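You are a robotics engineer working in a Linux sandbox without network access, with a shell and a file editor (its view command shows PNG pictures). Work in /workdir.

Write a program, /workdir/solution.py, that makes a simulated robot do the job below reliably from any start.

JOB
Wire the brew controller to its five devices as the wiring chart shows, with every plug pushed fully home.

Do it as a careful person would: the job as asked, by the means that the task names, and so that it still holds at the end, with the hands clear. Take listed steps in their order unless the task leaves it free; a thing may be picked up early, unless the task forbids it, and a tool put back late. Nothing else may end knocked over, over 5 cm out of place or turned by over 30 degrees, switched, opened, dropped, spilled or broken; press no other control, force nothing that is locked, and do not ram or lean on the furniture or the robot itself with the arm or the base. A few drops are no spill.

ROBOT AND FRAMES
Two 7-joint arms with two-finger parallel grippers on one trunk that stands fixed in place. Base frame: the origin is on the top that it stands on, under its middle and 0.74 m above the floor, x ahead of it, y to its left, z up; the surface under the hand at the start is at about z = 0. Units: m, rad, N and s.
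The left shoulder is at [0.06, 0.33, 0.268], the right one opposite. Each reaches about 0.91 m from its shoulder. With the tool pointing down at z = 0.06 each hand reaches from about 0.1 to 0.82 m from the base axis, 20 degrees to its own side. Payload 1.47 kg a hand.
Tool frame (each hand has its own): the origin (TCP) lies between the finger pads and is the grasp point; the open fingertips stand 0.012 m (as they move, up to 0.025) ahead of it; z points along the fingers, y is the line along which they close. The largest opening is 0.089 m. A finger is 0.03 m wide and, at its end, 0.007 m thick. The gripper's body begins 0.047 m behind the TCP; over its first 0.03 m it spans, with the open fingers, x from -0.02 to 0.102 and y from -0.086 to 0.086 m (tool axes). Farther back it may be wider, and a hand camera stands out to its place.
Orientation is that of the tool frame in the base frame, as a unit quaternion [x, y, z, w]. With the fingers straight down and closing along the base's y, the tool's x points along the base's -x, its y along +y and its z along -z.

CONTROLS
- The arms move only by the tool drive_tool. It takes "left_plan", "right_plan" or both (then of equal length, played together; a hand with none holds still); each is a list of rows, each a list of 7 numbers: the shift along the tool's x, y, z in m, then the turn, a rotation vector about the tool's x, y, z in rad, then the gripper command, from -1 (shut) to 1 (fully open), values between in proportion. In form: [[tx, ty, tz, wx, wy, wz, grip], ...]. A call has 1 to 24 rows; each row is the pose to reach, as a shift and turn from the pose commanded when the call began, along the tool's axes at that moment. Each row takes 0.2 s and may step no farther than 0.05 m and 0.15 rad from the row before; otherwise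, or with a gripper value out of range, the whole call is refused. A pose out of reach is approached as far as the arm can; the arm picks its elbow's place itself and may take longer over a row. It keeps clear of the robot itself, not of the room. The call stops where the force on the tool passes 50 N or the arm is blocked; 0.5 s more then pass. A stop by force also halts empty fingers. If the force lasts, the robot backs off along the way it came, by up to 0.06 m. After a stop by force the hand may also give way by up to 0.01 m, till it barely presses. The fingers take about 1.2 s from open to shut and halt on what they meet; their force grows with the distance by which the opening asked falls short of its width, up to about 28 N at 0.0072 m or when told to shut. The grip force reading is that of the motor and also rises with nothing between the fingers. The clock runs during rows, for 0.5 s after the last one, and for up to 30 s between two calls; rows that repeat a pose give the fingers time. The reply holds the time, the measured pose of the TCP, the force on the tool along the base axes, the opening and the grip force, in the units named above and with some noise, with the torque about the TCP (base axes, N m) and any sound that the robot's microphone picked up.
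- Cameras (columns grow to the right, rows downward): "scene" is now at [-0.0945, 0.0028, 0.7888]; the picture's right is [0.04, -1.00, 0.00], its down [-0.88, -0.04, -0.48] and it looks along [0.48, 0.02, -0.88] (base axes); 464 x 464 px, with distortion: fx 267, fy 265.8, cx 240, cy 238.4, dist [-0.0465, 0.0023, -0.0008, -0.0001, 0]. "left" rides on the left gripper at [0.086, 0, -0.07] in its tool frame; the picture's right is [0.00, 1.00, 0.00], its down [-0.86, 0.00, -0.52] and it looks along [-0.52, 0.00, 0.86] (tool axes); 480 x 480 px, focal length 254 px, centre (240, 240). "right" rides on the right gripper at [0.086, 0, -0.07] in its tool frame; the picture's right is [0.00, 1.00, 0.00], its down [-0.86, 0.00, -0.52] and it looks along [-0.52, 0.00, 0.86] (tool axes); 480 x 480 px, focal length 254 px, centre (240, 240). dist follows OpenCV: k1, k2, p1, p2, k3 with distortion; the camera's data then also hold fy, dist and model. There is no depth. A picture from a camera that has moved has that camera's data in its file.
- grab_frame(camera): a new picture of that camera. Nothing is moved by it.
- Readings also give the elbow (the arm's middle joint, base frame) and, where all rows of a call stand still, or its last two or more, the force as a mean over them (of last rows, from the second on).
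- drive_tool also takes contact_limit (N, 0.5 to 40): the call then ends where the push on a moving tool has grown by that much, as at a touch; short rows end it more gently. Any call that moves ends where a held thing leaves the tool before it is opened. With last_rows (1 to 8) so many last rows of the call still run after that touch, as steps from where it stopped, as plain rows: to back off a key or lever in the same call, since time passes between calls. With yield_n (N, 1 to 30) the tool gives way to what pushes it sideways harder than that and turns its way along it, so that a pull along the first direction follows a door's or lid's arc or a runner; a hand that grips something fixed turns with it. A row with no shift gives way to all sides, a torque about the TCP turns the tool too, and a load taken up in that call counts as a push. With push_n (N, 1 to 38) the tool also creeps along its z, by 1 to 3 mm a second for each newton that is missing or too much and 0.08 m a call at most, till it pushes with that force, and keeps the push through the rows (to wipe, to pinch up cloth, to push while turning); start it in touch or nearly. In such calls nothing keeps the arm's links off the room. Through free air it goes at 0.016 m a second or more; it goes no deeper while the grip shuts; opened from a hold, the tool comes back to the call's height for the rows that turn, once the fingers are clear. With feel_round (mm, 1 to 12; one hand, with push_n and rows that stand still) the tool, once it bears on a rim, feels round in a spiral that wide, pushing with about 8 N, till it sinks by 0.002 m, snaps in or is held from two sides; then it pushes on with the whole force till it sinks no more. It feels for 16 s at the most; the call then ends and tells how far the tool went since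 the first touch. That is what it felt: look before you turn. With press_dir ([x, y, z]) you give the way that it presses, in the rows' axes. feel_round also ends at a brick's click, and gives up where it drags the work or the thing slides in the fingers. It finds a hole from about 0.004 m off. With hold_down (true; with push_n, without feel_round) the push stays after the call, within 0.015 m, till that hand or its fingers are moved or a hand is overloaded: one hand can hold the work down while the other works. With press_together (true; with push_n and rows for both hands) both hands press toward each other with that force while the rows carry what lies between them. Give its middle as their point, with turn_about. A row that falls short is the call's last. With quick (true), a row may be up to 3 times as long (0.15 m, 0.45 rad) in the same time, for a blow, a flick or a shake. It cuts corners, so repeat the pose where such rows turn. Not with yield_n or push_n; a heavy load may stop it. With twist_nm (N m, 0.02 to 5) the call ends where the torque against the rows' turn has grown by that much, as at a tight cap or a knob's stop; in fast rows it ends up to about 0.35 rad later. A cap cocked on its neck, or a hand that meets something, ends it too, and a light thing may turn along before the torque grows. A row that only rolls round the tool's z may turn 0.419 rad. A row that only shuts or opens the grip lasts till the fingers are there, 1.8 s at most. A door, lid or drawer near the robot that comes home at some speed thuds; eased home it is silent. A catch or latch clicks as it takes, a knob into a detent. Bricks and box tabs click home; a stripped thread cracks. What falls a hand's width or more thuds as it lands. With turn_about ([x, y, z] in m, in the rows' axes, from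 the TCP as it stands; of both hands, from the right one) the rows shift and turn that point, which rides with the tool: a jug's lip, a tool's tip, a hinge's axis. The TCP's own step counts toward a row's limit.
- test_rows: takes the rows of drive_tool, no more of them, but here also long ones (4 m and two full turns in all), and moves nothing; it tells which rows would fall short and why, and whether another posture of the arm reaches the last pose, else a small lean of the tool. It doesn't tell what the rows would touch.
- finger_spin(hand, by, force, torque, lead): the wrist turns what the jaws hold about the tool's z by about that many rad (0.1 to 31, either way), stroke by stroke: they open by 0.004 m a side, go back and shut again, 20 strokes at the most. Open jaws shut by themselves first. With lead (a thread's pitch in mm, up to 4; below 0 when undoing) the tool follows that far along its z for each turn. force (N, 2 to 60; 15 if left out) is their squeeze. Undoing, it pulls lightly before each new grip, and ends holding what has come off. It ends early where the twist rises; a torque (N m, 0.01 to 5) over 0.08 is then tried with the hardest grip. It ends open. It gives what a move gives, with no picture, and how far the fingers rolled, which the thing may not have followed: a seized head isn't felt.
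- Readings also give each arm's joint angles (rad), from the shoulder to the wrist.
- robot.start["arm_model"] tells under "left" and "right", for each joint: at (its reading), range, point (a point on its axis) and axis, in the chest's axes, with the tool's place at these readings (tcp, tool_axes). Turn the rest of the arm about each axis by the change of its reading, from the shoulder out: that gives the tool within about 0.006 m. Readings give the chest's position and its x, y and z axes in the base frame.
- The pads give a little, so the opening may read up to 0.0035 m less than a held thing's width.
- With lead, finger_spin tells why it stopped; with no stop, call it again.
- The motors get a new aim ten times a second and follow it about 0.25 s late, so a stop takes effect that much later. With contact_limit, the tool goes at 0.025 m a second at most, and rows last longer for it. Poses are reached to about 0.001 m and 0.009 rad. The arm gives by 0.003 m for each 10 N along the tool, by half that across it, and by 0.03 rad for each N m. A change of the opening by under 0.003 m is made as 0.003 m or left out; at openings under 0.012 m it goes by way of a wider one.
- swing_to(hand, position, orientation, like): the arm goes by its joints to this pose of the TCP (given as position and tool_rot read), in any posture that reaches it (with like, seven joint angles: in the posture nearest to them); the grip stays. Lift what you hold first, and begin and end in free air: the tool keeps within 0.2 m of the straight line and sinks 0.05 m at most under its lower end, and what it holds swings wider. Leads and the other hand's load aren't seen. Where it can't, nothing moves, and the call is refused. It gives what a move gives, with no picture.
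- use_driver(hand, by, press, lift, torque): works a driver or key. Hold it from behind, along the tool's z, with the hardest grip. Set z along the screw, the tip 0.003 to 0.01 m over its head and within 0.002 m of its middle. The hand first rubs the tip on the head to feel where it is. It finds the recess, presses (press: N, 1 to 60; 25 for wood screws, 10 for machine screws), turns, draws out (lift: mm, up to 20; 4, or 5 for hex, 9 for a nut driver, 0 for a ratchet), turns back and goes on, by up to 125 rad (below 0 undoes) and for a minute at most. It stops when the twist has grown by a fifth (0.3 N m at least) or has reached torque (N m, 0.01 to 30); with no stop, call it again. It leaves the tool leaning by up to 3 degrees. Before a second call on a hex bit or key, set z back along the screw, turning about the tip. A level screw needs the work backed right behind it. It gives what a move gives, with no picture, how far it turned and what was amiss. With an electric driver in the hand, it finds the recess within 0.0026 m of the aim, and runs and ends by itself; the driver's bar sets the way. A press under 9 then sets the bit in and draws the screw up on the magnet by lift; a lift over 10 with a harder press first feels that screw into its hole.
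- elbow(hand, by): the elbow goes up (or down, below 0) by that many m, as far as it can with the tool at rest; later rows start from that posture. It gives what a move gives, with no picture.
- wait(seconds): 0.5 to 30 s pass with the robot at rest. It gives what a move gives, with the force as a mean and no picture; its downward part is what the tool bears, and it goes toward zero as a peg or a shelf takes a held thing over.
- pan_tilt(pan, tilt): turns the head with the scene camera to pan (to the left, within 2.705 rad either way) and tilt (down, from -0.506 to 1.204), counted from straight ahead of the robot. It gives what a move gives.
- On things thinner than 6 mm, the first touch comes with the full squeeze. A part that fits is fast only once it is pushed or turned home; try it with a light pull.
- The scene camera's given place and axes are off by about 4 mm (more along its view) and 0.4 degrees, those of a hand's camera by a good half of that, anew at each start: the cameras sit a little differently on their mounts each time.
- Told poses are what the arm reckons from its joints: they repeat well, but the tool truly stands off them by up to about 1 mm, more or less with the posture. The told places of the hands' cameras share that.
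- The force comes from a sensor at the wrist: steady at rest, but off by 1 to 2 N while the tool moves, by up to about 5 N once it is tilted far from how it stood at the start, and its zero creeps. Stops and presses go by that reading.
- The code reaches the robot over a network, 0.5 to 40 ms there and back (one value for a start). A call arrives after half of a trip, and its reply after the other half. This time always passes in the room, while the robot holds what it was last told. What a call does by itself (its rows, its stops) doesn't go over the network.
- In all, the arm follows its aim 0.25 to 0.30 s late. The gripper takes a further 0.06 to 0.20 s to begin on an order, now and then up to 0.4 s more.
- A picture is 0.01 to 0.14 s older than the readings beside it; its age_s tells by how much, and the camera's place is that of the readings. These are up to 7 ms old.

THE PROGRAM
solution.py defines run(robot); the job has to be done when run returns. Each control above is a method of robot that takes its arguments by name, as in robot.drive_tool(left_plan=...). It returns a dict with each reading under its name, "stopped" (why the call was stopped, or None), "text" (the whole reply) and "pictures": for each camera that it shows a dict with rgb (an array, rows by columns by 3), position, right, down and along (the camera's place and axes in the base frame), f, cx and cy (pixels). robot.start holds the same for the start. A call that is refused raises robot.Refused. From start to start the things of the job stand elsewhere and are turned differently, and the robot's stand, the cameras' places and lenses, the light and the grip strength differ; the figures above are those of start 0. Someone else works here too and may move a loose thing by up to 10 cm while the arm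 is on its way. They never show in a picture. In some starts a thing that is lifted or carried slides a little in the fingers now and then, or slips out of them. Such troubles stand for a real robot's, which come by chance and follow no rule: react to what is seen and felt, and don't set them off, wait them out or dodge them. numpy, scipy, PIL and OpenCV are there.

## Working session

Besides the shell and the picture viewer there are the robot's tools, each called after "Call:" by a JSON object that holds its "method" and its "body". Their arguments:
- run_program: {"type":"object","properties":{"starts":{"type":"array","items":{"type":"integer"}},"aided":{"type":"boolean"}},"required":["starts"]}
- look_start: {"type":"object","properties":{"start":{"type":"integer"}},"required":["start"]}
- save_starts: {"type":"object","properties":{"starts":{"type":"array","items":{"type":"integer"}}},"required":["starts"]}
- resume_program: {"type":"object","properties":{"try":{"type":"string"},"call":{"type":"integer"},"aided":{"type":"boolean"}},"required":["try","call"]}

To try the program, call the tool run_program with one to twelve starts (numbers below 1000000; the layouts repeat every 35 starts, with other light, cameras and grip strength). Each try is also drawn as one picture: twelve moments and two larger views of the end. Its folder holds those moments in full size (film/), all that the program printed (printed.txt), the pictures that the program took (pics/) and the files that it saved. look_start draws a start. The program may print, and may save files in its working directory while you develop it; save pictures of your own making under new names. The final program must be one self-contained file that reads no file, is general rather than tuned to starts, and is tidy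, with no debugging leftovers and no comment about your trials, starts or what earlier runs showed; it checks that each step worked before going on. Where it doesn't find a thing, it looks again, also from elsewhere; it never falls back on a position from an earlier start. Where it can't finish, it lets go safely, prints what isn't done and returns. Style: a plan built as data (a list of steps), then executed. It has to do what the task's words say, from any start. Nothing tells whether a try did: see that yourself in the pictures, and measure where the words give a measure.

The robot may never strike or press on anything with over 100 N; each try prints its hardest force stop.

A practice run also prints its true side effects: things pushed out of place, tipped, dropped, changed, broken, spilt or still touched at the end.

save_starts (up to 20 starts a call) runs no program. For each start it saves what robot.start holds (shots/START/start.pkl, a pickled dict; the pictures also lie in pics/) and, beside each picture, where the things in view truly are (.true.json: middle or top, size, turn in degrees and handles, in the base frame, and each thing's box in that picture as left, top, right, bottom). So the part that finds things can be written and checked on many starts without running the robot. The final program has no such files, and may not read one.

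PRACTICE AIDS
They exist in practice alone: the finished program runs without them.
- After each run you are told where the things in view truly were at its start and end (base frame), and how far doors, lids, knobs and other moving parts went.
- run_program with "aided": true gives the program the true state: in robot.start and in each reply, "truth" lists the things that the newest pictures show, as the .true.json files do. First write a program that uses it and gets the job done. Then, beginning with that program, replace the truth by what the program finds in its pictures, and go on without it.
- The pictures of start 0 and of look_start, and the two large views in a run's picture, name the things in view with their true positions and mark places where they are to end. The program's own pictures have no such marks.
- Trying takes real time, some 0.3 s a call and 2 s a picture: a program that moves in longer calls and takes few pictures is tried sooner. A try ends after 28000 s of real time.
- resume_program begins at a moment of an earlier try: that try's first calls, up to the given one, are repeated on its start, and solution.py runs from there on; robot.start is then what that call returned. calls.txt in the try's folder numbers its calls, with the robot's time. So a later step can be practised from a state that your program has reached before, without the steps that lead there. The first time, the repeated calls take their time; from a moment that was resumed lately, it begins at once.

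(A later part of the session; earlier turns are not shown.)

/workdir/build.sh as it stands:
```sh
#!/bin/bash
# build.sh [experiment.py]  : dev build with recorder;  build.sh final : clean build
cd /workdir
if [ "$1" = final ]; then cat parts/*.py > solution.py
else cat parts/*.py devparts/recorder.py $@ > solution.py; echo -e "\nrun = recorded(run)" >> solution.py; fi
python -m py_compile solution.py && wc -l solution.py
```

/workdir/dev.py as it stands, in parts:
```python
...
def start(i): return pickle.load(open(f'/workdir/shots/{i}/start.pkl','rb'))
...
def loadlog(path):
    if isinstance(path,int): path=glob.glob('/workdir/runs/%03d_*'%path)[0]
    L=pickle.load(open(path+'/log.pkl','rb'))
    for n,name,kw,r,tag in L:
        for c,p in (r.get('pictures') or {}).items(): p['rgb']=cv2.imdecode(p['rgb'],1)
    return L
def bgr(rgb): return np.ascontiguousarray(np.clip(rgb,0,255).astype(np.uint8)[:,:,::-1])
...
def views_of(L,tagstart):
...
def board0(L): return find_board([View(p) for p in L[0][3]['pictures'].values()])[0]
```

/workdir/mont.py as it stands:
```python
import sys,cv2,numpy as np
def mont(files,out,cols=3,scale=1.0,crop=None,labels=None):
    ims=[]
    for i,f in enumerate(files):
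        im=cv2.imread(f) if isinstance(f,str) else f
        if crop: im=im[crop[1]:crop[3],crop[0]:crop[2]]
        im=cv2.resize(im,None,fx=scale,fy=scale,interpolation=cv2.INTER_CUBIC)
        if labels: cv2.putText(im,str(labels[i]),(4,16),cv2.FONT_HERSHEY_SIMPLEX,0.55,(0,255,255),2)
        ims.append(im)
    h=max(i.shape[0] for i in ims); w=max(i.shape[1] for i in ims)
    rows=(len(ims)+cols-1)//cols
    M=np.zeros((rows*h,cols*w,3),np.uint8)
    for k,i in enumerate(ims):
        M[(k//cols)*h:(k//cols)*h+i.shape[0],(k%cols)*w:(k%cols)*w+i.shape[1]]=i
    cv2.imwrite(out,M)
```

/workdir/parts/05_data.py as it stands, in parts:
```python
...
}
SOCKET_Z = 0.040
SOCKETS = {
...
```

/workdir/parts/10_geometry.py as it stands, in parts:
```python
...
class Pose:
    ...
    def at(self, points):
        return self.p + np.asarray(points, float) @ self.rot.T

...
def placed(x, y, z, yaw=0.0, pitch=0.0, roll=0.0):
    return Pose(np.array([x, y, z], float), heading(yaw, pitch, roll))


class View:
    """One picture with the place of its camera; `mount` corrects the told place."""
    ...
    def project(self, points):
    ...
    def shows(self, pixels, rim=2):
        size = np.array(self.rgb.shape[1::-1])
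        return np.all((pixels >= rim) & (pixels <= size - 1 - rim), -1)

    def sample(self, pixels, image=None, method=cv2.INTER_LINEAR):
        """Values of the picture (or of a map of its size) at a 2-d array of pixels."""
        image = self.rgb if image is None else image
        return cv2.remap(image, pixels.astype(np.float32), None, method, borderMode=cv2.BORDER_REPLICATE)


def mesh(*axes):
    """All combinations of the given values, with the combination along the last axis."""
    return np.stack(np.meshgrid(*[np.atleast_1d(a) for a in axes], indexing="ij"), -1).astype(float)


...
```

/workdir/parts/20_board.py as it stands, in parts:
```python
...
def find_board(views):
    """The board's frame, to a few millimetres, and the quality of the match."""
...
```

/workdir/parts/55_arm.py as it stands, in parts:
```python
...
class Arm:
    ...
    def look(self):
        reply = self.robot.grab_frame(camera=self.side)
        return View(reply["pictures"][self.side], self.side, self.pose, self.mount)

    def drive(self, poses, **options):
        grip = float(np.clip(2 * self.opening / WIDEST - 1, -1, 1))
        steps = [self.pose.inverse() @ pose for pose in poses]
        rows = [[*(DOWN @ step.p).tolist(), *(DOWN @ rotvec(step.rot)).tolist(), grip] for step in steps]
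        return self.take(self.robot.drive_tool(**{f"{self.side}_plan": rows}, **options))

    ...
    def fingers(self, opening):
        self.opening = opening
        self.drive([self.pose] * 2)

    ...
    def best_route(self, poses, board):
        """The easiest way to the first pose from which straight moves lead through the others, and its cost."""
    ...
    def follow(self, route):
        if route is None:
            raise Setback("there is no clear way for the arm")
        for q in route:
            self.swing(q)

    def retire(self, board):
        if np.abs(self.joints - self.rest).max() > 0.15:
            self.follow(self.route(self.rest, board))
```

```bash
cd /workdir && cat runs/011_start0/printed.txt | cut -c1-150 | head -130
```

```text
board [0.4641, -0.0004, 0.0] -0.0009 15
== 26 white FAN right cost 0.8445 strain 0.1144 [-0.0644, -0.1631, 0.0065] -0.0349 
gap 0.0171 [0.0, -0.1, 0.0] [0.0002, -0.0, 0.0003]
   touch [1.0, -0.2, 1.0] [0.0, 0.0, -0.1] [-3.0, -0.2, 4.5] [-0.01, -0.06, -0.02] 
   felt [9.4, 0.5, 1.0] [0.1, 4.1, 0.1] [-2.9, -0.3, -1.0] [-0.04, 0.1, -0.01] ['heard: snap']
   push [9.8, 0.4, 1.4] [0.2, 0.1, 0.2] [-5.6, -1.2, 0.9] [-0.03, 0.17, 0.04] ['heard: snap']
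   push [9.8, 0.4, 1.4] [0.2, 0.2, 0.2] [-9.4, -1.3, 2.9] [-0.06, 0.16, -0.01] ['heard: snap']
   push [9.8, 0.4, 1.4] [-0.5, 0.5, -0.1] [-13.6, -1.5, 5.3] [-0.03, 0.22, 0.05] ['heard: snap']
   push [9.8, 0.5, 1.3] [-0.1, 0.1, 0.3] [-17.5, -0.9, 6.6] [-0.03, 0.37, -0.06] ['heard: snap']
   ease [9.8, 0.3, 1.5] [-0.0, -0.3, 0.2] [-6.8, 1.5, -2.2] [0.01, 0.3, -0.01] ['heard: snap']
   ease [9.8, 0.3, 1.5] [-0.0, -0.5, 0.2] [-4.5, 0.1, -3.0] [-0.02, 0.27, 0.03] ['heard: snap']
   ease [9.7, 0.4, 1.5] [0.1, -0.7, 0.2] [-1.2, 0.1, -3.4] [-0.02, 0.2, 0.07] ['heard: snap']
RESULT white FAN ['heard: snap']
== 58 blue pH right cost 2.2994 strain 0.9153 [-0.0456, -0.0399, 0.0065] -0.3316 flip
gap 0.0129 [0.1, 0.2, 0.0] [0.0001, -0.0004, -0.0001]
   touch [1.2, -0.5, -0.3] [-0.1, 0.1, -0.1] [-0.8, -0.1, 0.1] [-0.03, 0.0, 0.0] 
   felt [9.2, 0.5, 1.6] [0.6, 1.6, 0.3] [-1.0, 0.2, 0.2] [-0.02, -0.01, 0.02] 
   push [9.1, 0.4, 1.8] [0.1, 0.3, 0.4] [-5.1, -0.2, 2.3] [-0.04, 0.03, 0.01] 
   push [9.3, 0.4, 1.7] [-0.3, 0.2, -0.3] [-8.5, 0.1, 2.7] [-0.02, 0.09, 0.02] 
   push [9.8, 0.4, 1.7] [0.4, 0.4, 0.2] [-11.8, 0.0, 4.0] [-0.02, 0.12, 0.01] 
   push [10.1, 0.5, 1.8] [-0.1, 0.4, 0.1] [-13.4, -0.3, 2.0] [-0.07, 0.2, 0.0] 
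   push [10.9, 0.4, 1.5] [-0.1, 0.0, -0.2] [-15.7, -0.8, 2.2] [-0.01, 0.21, 0.0] 
   push [13.2, 0.2, 1.8] [0.0, -0.1, -0.1] [-15.5, 0.0, 2.6] [0.0, 0.23, 0.02] 
   push [14.4, 0.2, 1.8] [0.0, 0.0, -0.1] [-15.4, 0.3, 0.7] [-0.02, 0.28, 0.02] ['heard: snap']
   ease [14.5, 0.2, 1.9] [-0.1, -0.4, -0.2] [-8.9, -0.8, -1.6] [-0.03, 0.22, 0.0] ['heard: snap']
   ease [14.4, 0.2, 1.9] [0.0, -0.6, 0.1] [-4.3, 0.9, -3.1] [-0.02, 0.18, 0.03] ['heard: snap']
   ease [14.4, 0.1, 2.0] [-0.1, -0.9, -0.1] [-3.5, -0.1, -1.3] [-0.06, 0.12, 0.01] ['heard: snap']
RESULT blue pH ['heard: snap']
== 106 white controller FAN right cost 0.3074 strain 0.1387 [-0.0615, -0.0943, 0.0065] -0.0524 
gap 0.0168 [-0.1, 0.0, 0.2] [0.0003, -0.0001, -0.0002]
   touch [1.8, -0.5, 0.3] [-0.1, 0.2, -0.3] [0.0, 0.0, 0.0] [0.01, 0.0, 0.0] 
   felt [5.1, 0.4, 1.4] [0.9, 4.2, -0.7] [-0.8, -0.3, 0.0] [-0.03, 0.0, -0.02] 
   push [5.3, 0.4, 1.6] [0.5, -0.0, 0.1] [-4.9, -1.2, 2.0] [0.01, 0.06, -0.02] 
   push [5.3, 0.5, 1.6] [-0.3, 0.2, 0.2] [-9.0, -1.6, 3.9] [-0.03, 0.1, -0.05] 
   push [5.4, 0.4, 1.6] [0.0, 0.3, -0.1] [-11.8, -0.5, 3.4] [0.01, 0.14, -0.01] 
   push [5.9, 0.5, 1.5] [-0.3, 0.1, 0.3] [-13.9, -1.0, 4.0] [0.0, 0.19, -0.03] 
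   push [6.2, 0.6, 1.5] [0.1, 0.3, 0.2] [-16.4, -1.4, 4.3] [-0.04, 0.24, -0.02] 
   push [8.8, 0.5, 1.6] [-0.1, -0.2, -0.2] [-15.4, -1.2, 2.8] [-0.04, 0.24, -0.02] ['heard: snap']
   ease [10.1, 0.6, 1.8] [0.2, -0.5, -0.3] [-4.6, 1.6, -3.3] [0.02, 0.26, 0.11] ['heard: snap']
   ease [10.1, 0.5, 1.8] [0.2, -0.7, -0.2] [-1.8, 2.0, -3.1] [0.02, 0.25, 0.17] ['heard: snap']
   ease [10.1, 0.6, 1.8] [0.2, -0.7, -0.3] [-3.4, -0.3, -0.4] [0.01, 0.19, 0.14] ['heard: snap']
RESULT white controller FAN ['heard: snap']
== 142 blue controller pH left cost 0.1762 strain 0.2129 [-0.0352, 0.0177, 0.0065] 0.8203 
touch [0.4163, 0.0039, 0.0349] [-0.3, 0.0, 0.3]
gap 0.0133 [-0.3, 0.1, 0.0] [-0.0003, 0.0002, 0.0076]
   touch [0.7, 0.7, -0.7] [0.0, -0.2, -0.2] [-0.5, -0.2, -0.2] [0.02, 0.05, 0.0] 
   felt [8.9, 0.1, 2.2] [0.8, 2.0, 0.5] [-1.1, 0.2, -0.2] [-0.01, 0.04, 0.01] 
   push [8.8, 0.1, 2.4] [-0.2, -0.3, -0.1] [-4.2, 0.9, 1.7] [0.04, 0.12, 0.03] 
   push [9.1, 0.1, 2.4] [0.2, 0.4, -0.2] [-7.5, 2.0, 3.3] [0.08, 0.14, 0.07] 
   push [9.7, 0.2, 2.4] [0.0, -0.1, 0.3] [-8.1, 1.4, 3.0] [0.06, 0.14, 0.04] 
   push [10.4, 0.1, 2.3] [0.2, 0.6, -0.4] [-11.2, 1.9, 3.5] [0.07, 0.22, 0.06] 
   push [10.8, 0.1, 2.4] [0.1, -0.2, -0.1] [-13.4, 2.7, 3.7] [0.08, 0.26, 0.08] 
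   push [14.3, 0.3, 2.7] [-0.1, 0.2, 0.2] [-9.3, -0.1, 0.7] [0.02, 0.28, 0.0] ['heard: snap']
   push [14.7, 0.3, 2.7] [0.0, 0.2, 0.1] [-12.0, 0.7, 1.8] [0.05, 0.25, -0.01] ['heard: snap']
   push [14.7, 0.1, 2.6] [-0.2, 0.0, -0.2] [-14.5, 1.4, 2.8] [0.08, 0.26, 0.15] ['heard: snap']
   push [14.7, 0.2, 2.7] [0.2, 0.2, -0.1] [-17.2, 1.5, 2.4] [0.07, 0.29, 0.12] ['heard: snap']
   ease [14.6, 0.2, 2.6] [-0.1, 0.0, -0.2] [-9.5, -2.0, -1.5] [-0.03, 0.3, -0.02] ['heard: snap']
   ease [14.7, 0.2, 2.6] [-0.1, -0.1, -0.1] [-6.0, -1.6, -2.5] [-0.05, 0.28, -0.04] ['heard: snap']
   ease [14.7, 0.2, 2.6] [-0.2, -0.3, 0.1] [-5.3, -1.3, -1.6] [-0.03, 0.21, -0.03] ['heard: snap']
RESULT blue controller pH ['heard: snap']
== 185 black controller POWER left cost 0.2426 strain 0.1555 [-0.0485, 0.0762, 0.0065] -0.2618 
gap 0.0133 [-0.4, 0.2, 0.2] [-0.0004, 0.0004, 0.0001]
   touch [1.9, 0.4, 1.1] [-0.0, 0.3, -0.1] [-1.0, 0.6, 2.8] [0.03, -0.06, 0.03] 
   felt [8.9, 0.4, 1.2] [-3.1, 2.5, -0.5] [-0.1, 0.2, 0.2] [-0.01, 0.03, 0.02] ['heard: snap']
   push [9.1, 0.5, 1.2] [-0.0, 0.2, -0.3] [-4.4, 0.4, 1.9] [0.0, 0.05, 0.03] ['heard: snap']
   push [9.0, 0.5, 1.3] [0.2, -0.1, -0.1] [-8.0, 1.0, 3.5] [-0.01, 0.06, 0.03] ['heard: snap']
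   push [9.2, 0.4, 1.2] [-0.0, 0.5, 0.2] [-10.5, 1.5, 3.5] [-0.01, 0.12, 0.04] ['heard: snap']
   push [10.2, 0.2, 1.4] [-0.0, 0.2, -0.1] [-11.9, 1.2, 3.8] [0.08, 0.24, 0.12] ['heard: snap']
   push [10.1, 0.2, 1.3] [-0.0, 0.3, -0.1] [-15.2, 2.2, 5.5] [0.05, 0.22, 0.12] ['heard: snap']
   ease [10.2, 0.2, 1.4] [-0.1, 0.2, -0.2] [-6.3, -2.4, -2.0] [-0.01, 0.27, 0.04] ['heard: snap']
   ease [10.1, 0.3, 1.4] [-0.1, -0.1, -0.1] [-3.8, -1.1, -1.4] [-0.01, 0.17, 0.05] ['heard: snap']
   ease [10.1, 0.3, 1.4] [-0.1, -0.2, 0.1] [-2.3, -1.5, -2.2] [0.02, 0.13, 0.03] ['heard: snap']
RESULT black controller POWER ['heard: snap']
== 223 red controller HEAT left cost 0.2895 strain 0.1852 [-0.0579, 0.2092, 0.0065] 0.3316 
gap 0.0133 [-0.2, 0.1, 0.0] [-0.0004, 0.0001, 0.0]
   touch [1.8, 0.1, 1.5] [-0.1, -0.4, -0.2] [-2.5, 1.2, 3.8] [0.01, -0.09, 0.03] 
   felt [5.5, 0.2, 1.5] [-0.7, 1.2, -1.6] [-1.6, 0.0, -0.5] [0.0, 0.01, 0.0] 
   push [5.5, 0.2, 1.5] [0.2, 0.4, 0.1] [-5.4, 1.2, 1.4] [0.01, 0.03, 0.03] 
   push [5.4, 0.3, 1.5] [-0.0, 0.2, -0.1] [-9.5, 1.4, 3.9] [0.02, 0.03, 0.03] 
   push [5.5, 0.3, 1.5] [0.1, 0.4, -0.1] [-13.5, 2.1, 6.0] [0.02, 0.08, 0.05] 
   push [5.7, 0.3, 1.4] [-0.1, 0.1, 0.2] [-16.0, 1.9, 5.5] [0.01, 0.12, 0.04] 
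   push [5.9, 0.2, 1.4] [0.1, 0.1, -0.4] [-16.7, 0.4, 3.8] [-0.03, 0.19, 0.0] 
   push [6.6, 0.2, 1.6] [0.1, 0.4, 0.3] [-19.4, 1.0, 3.5] [0.04, 0.26, 0.02] 
   push [10.1, 0.5, 1.6] [-0.0, -0.2, -0.2] [-15.6, -0.1, 1.1] [-0.06, 0.23, -0.01] ['heard: snap']
   ease [10.0, 0.6, 1.5] [-0.1, -0.4, -0.1] [-7.4, -1.8, -3.0] [-0.06, 0.19, -0.05] ['heard: snap']
   ease [10.1, 0.6, 1.5] [-0.1, -0.5, -0.1] [-5.3, -2.2, -3.5] [-0.07, 0.17, -0.06] ['heard: snap']
   ease [10.1, 0.6, 1.6] [-0.1, -0.9, 0.2] [-2.8, -0.8, -2.8] [-0.04, 0.1, -0.02] ['heard: snap']
RESULT red controller HEAT ['heard: snap']
== 263 yellow controller TEMP right cost 0.7251 strain 0.3418 [-0.145, -0.2095, 0.0065] -0.1745 
touch [0.3021, -0.2065, 0.0289] [0.0, -0.4, 1.4]
gap 0.0133 [1.5, -0.7, 2.7] [0.0008, 0.0001, 0.0019]
   touch [2.3, 0.3, 0.9] [-0.2, 0.2, -0.2] [0.1, 0.2, 0.3] [-0.01, -0.02, 0.0] 
   push [2.8, 0.3, 0.9] [0.2, -0.2, -0.1] [-2.3, 0.3, 2.8] [-0.01, 0.03, 0.01] 
   push [3.4, 0.4, 1.0] [-0.4, 0.2, 0.1] [-5.1, -1.4, 2.7] [-0.05, 0.03, -0.04] 
   push [3.9, 0.4, 1.0] [0.1, 0.0, 0.3] [-6.1, -0.7, 2.7] [-0.05, 0.1, -0.02] 
   push [4.8, 0.5, 0.8] [-0.1, 0.5, 0.2] [-8.7, -0.5, 3.1] [-0.04, 0.09, -0.02] 
   push [7.4, 0.2, 1.2] [0.3, -0.1, -0.2] [-6.6, -0.4, 1.5] [-0.01, 0.13, -0.02] 
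   push [7.6, 0.3, 1.2] [-0.4, -0.1, 0.3] [-9.5, -0.8, 3.3] [-0.04, 0.1, -0.03] 
   push [8.0, 0.3, 1.1] [-0.1, 0.4, 0.1] [-11.8, -1.4, 3.3] [-0.03, 0.17, -0.03] 
   push [8.4, 0.3, 1.0] [0.1, 0.2, -0.1] [-13.8, -2.0, 4.2] [-0.06, 0.23, -0.06] 
   push [8.9, 0.3, 0.8] [0.1, 0.4, 0.1] [-16.8, -1.6, 5.3] [-0.04, 0.23, -0.04] 
   push [9.2, 0.3, 0.8] [-0.2, -0.1, -0.1] [-18.4, -1.8, 4.6] [-0.01, 0.34, -0.01] 
   push [9.8, 0.3, 1.1] [0.2, 0.1, 0.1] [-20.6, -1.8, 3.6] [-0.07, 0.37, -0.05] 
   push [13.7, 0.3, 1.1] [-0.2, 0.2, 0.3] [-17.5, -0.1, 2.3] [-0.01, 0.43, -0.03] ['heard: snap']
   ease [13.7, 0.3, 1.2] [-0.0, 0.0, 0.3] [-6.9, 3.0, -4.4] [0.04, 0.46, 0.09] ['heard: snap']
   ease [13.8, 0.2, 1.3] [-0.0, -0.2, 0.2] [-6.4, 1.2, -2.5] [0.04, 0.39, 0.13] ['heard: snap']
   ease [13.6, 0.2, 1.2] [0.1, -0.3, 0.2] [-3.5, 1.6, -2.0] [0.01, 0.38, 0.15] ['heard: snap']
RESULT yellow controller TEMP ['heard: snap']
== 305 yellow TEMP right cost 0.786 strain 0.4281 [-0.1572, -0.2851, 0.0065] -0.9774 
gap 0.0129 [0.1, 0.0, 0.1] [-0.0001, -0.0006, 0.0]
   touch [1.1, -0.5, -0.9] [-0.1, 0.4, 0.1] [-0.7, 0.0, -0.4] [-0.02, 0.02, -0.01] 
   felt [10.8, 0.7, 2.3] [0.4, 1.3, 0.5] [-1.2, 0.4, -0.1] [-0.03, -0.01, 0.0] 
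   push [10.8, 0.7, 2.3] [0.2, 0.4, -0.1] [-5.1, 0.0, 1.8] [-0.06, 0.03, -0.01] 
   push [11.2, 0.2, 2.4] [-0.3, 0.2, -0.1] [-8.0, -0.3, 3.8] [-0.06, 0.06, -0.02] 
   push [12.8, 0.2, 2.1] [0.3, 0.2, -0.2] [-7.8, -0.5, 2.2] [-0.04, 0.09, -0.02] 
   push [14.3, 0.4, 2.1] [-0.3, -0.3, 0.4] [-8.0, -0.2, 2.2] [-0.09, 0.11, -0.03] ['heard: snap']
   push [15.2, 0.4, 2.0] [0.0, 0.2, 0.1] [-10.9, -0.3, 4.3] [-0.07, 0.02, 0.04] ['heard: snap']
   push [15.2, 0.3, 2.0] [-0.1, 0.4, 0.1] [-13.7, -0.4, 3.8] [-0.07, 0.0, 0.05] ['heard: snap']
   push [15.2, 0.3, 2.0] [-0.2, 0.4, 0.1] [-18.0, 1.0, 5.8] [-0.04, 0.07, 0.1] ['heard: snap']
   ease [15.2, 0.3, 2.1] [-0.1, 0.3, -0.2] [-6.5, 0.8, -3.5] [-0.08, 0.15, 0.07] ['heard: snap']
   ease [15.2, 0.3, 2.1] [-0.1, -0.2, -0.2] [-3.5, 0.5, -3.6] [-0.05, 0.17, 0.0] ['heard: snap']
   ease [15.2, 0.3, 2.1] [-0.1, -0.3, -0.2] [-2.9, 0.5, -2.5] [-0.05, 0.12, 0.01] ['heard: snap']
RESULT yellow TEMP ['heard: snap']
== 341 red HEATER left cost 3.1533 strain 0.1391 [-0.0648, 0.2761, 0.0065] 0.5061 
gap 0.0129 [-0.3, 0.2, 0.4] [0.0001, 0.0003, -0.0005]
   touch [1.6, 0.3, 1.2] [0.0, 0.2, -0.1] [-4.3, 1.9, 6.6] [0.03, -0.11, 0.06] 
   felt [6.4, 0.2, 1.5] [-0.8, 2.9, -1.7] [-6.0, -8.1, -5.3] [-0.13, 0.25, -0.15] 
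   push [6.5, 0.4, 1.3] [0.1, 0.5, -0.1] [-12.0, -4.3, -0.6] [-0.12, 0.26, -0.13] 
   push [6.5, 0.4, 1.3] [0.3, 0.2, -0.2] [-16.5, -3.8, 2.1] [-0.06, 0.27, -0.09] 
   push [6.6, 0.3, 1.3] [0.1, 0.2, 0.3] [-19.8, -2.3, 2.7] [-0.05, 0.32, -0.06] 
```

View /workdir/runs/011_start0/film.png

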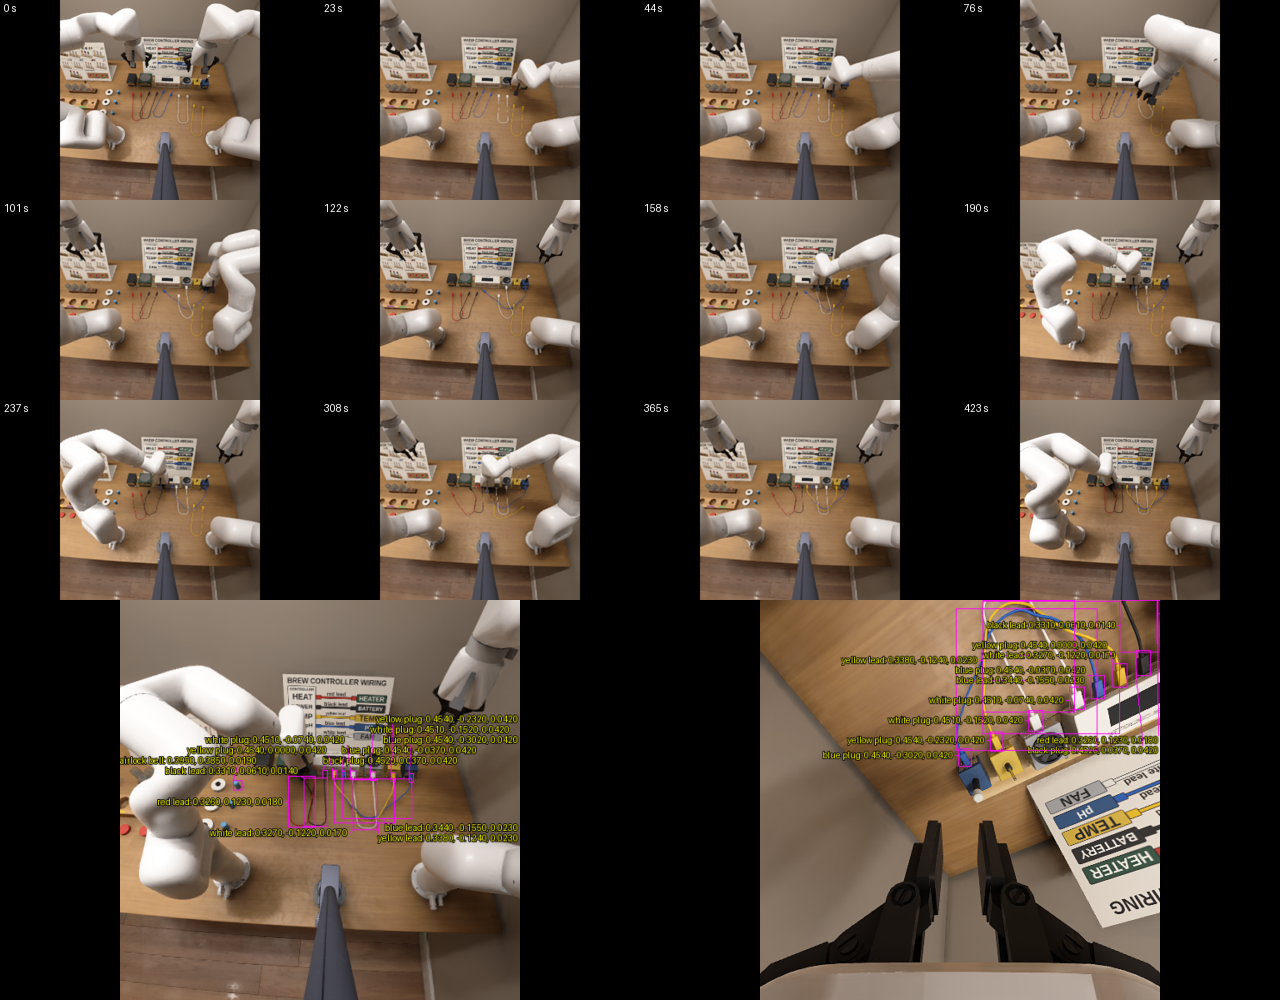

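```bash
cd /workdir && sed -i 's/^SOCKET_Z = 0.040/SOCKET_Z = 0.0415/' parts/05_data.py && cat >> dev.py <<'EOF'
def ortho(v,board,z=0.005,res=0.001,x=(-0.36,0.04),y=(-0.42,0.44)):
    P=board.at(mesh(np.arange(x[1],x[0],-res),np.arange(y[1],y[0],-res),z)[:,:,0]); px=v.project(P)
    return bgr(v.sample(px,method=cv2.INTER_CUBIC)*v.shows(px)[...,None])
def up(v): return bgr(v.rgb)[::-1,::-1].copy()
EOF
cat > t17.py <<'EOF'
from dev import *
L=loadlog(sys.argv[1]); b=board0(L)
V=views_of(L,'scene')
mont([ortho(v,b,res=0.0017) for v in V],'tmp/a.png',3,labels=[v.n for v in V])
V=views_of(L,'high')
mont([up(v) for v in V],'tmp/b.png',4,0.8,labels=[f'{v.n} {v.tag}' for v in V])
EOF
python t17.py runs/011_start0
```

```text
(no output)
```

View /workdir/tmp/b.png

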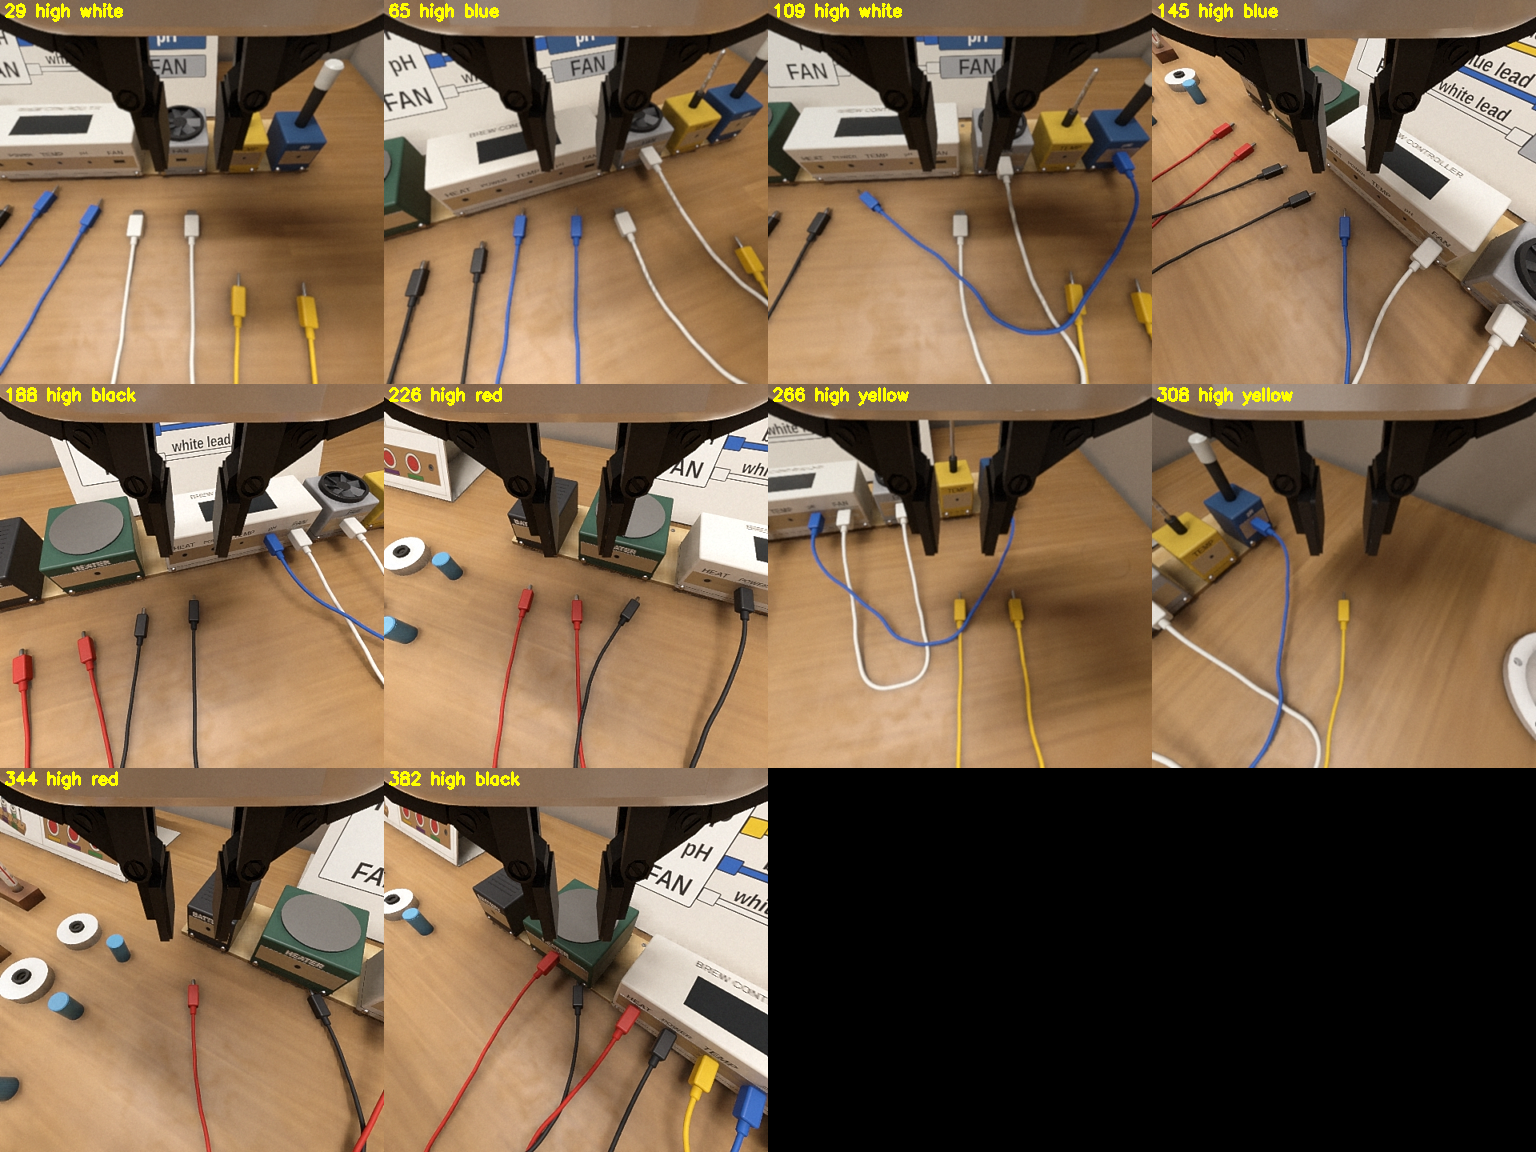

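```bash
cd /workdir && cat > t18.py <<'EOF'
from dev import *
L=loadlog(sys.argv[1]); ims=[];lab=[]
for tag in ('grasped','above','ready','home'):
    V=views_of(L,tag)[:9]
    for k in (0,1,4,5,6,8):
        v=V[k]; ims.append(bgr(255*(v.rgb/255)**0.7)[::-1,::-1][70:220,190:290].copy()); lab.append(v.tag[:14])
mont(ims,'tmp/a.png',6,2.5,labels=lab)
EOF
python t18.py runs/011_start0
```

```text
(no output)
```

View /workdir/tmp/a.png

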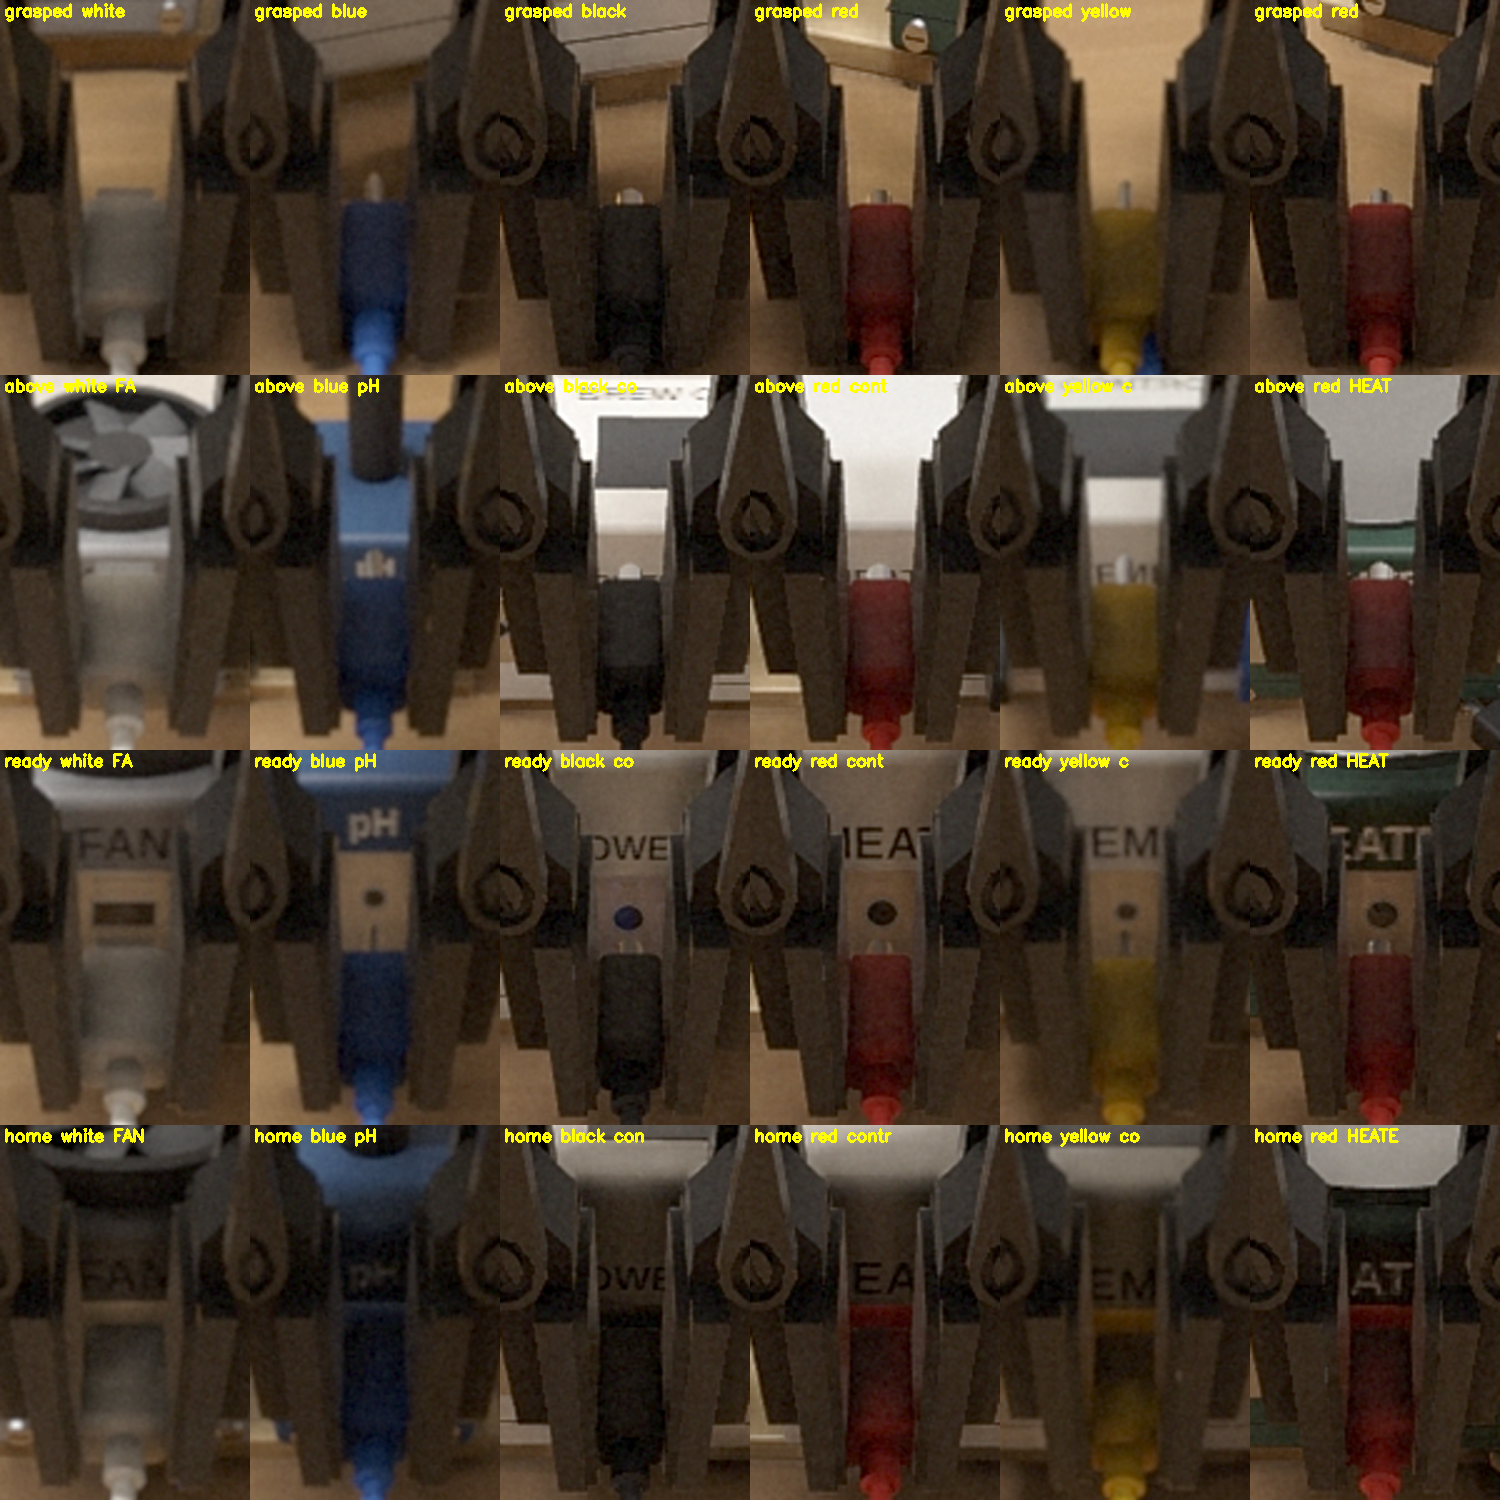

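```bash
cd /workdir && cat > devparts/shape.py <<'EOF'
def run(robot):
    board,score=find_board([View(p) for p in robot.start['pictures'].values()])
    L,R=Arm(robot,'left'),Arm(robot,'right')
    for a in (L,R): a.retire(board)
    robot.tag='shape'
    for gap in (0.024,):
        R.fingers(gap)
        for yaw in (0,-np.pi/2):
            R.follow(R.best_route([placed(0.36,-0.12,0.2,yaw)],board)[1])
            for h in (0.24,0.36):
                g=placed(0.36,0.06,h,-np.pi/2,0.85)
                L.follow(L.best_route([g],board)[1]); L.drive([L.pose]); L.look()
            L.retire(board)
EOF
./build.sh devparts/shape.py
```

```text
551 solution.py
```

Call:
{"method": "run_program", "body": {"starts": [2]}}

```text
start 2: the program ran to its end; ended at 48 s after 31 calls; force stops 0; side effects: none; picture: runs/012_start2/film.png
truly, at the start (base frame, m): red lead middle [0.215, 0.213, 0.003]; red plug middle [0.347, 0.226, 0.007], turned -99.0 degrees; red plug middle [0.336, 0.159, 0.007], turned -99.0 degrees; black lead middle [0.229, -0.066, 0.004]; black plug middle [0.336, 0.019, 0.007], turned -63.0 degrees; black plug middle [0.355, -0.045, 0.007], turned -69.0 degrees; blue lead middle [0.346, 0.0, 0.003]; blue plug middle [0.472, 0.049, 0.007], turned -83.0 degrees; blue plug middle [0.48, -0.019, 0.007], turned -84.0 degrees; white lead middle [0.303, -0.126, 0.004]; white plug middle [0.425, -0.156, 0.007], turned -126.0 degrees; white plug middle [0.403, -0.221, 0.007], turned -119.0 degrees; yellow lead middle [0.339, -0.182, 0.003]; yellow plug middle [0.467, -0.225, 0.007], turned -123.0 degrees; yellow plug middle [0.43, -0.282, 0.007], turned -123.0 degrees; airlock bell middle [0.355, 0.335, 0.019], turned -90.0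 degrees
truly, at the end (base frame, m): red lead middle [0.215, 0.213, 0.003]; red plug middle [0.347, 0.226, 0.007], turned -99.0 degrees; red plug middle [0.336, 0.159, 0.007], turned -99.0 degrees; black lead middle [0.229, -0.066, 0.004]; black plug middle [0.336, 0.019, 0.007], turned -63.0 degrees; black plug middle [0.355, -0.045, 0.007], turned -69.0 degrees; blue lead middle [0.346, 0.0, 0.003]; blue plug middle [0.48, -0.019, 0.007], turned -84.0 degrees; white lead middle [0.303, -0.126, 0.004]; white plug middle [0.425, -0.156, 0.007], turned -126.0 degrees; white plug middle [0.403, -0.221, 0.007], turned -119.0 degrees; yellow lead middle [0.339, -0.182, 0.003]; yellow plug middle [0.467, -0.225, 0.007], turned -123.0 degrees; yellow plug middle [0.43, -0.282, 0.007], turned -123.0 degrees; stick thermometer middle [0.455, 0.55, 0.067], turned -90.0 degrees; airlock bell middle [0.355, 0.335, 0.019], turned -90.0 degrees
```

```bash
cd /workdir && cat > t19.py <<'EOF'
from dev import *
L=loadlog(12); ims=[]
for v in views_of(L,'shape'):
    r=v.last; p=np.array(r['right_position']); res=0.0005
    xs=np.arange(-0.13,0.13,res); zs=np.arange(0.25,-0.05,-res)
    P=p+mesh(xs,0,zs)[:,0].transpose(1,0,2); px=v.project(P); im=bgr(255*(v.sample(px)/255)**0.6*v.shows(px)[...,None])
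    for x in np.arange(-0.12,0.13,0.02): cv2.line(im,(int((x+0.13)/res),0),(int((x+0.13)/res),600),(0,255,255) if abs(x)<1e-6 else (0,150,0),1)
    for z in np.arange(-0.04,0.25,0.02): cv2.line(im,(0,int((0.25-z)/res)),(600,int((0.25-z)/res)),(0,255,255) if abs(z)<1e-6 else (0,150,0),1)
    ims.append(im)
mont(ims,'tmp/a.png',2,1.3)
EOF
python t19.py
```

```text
(no output)
```

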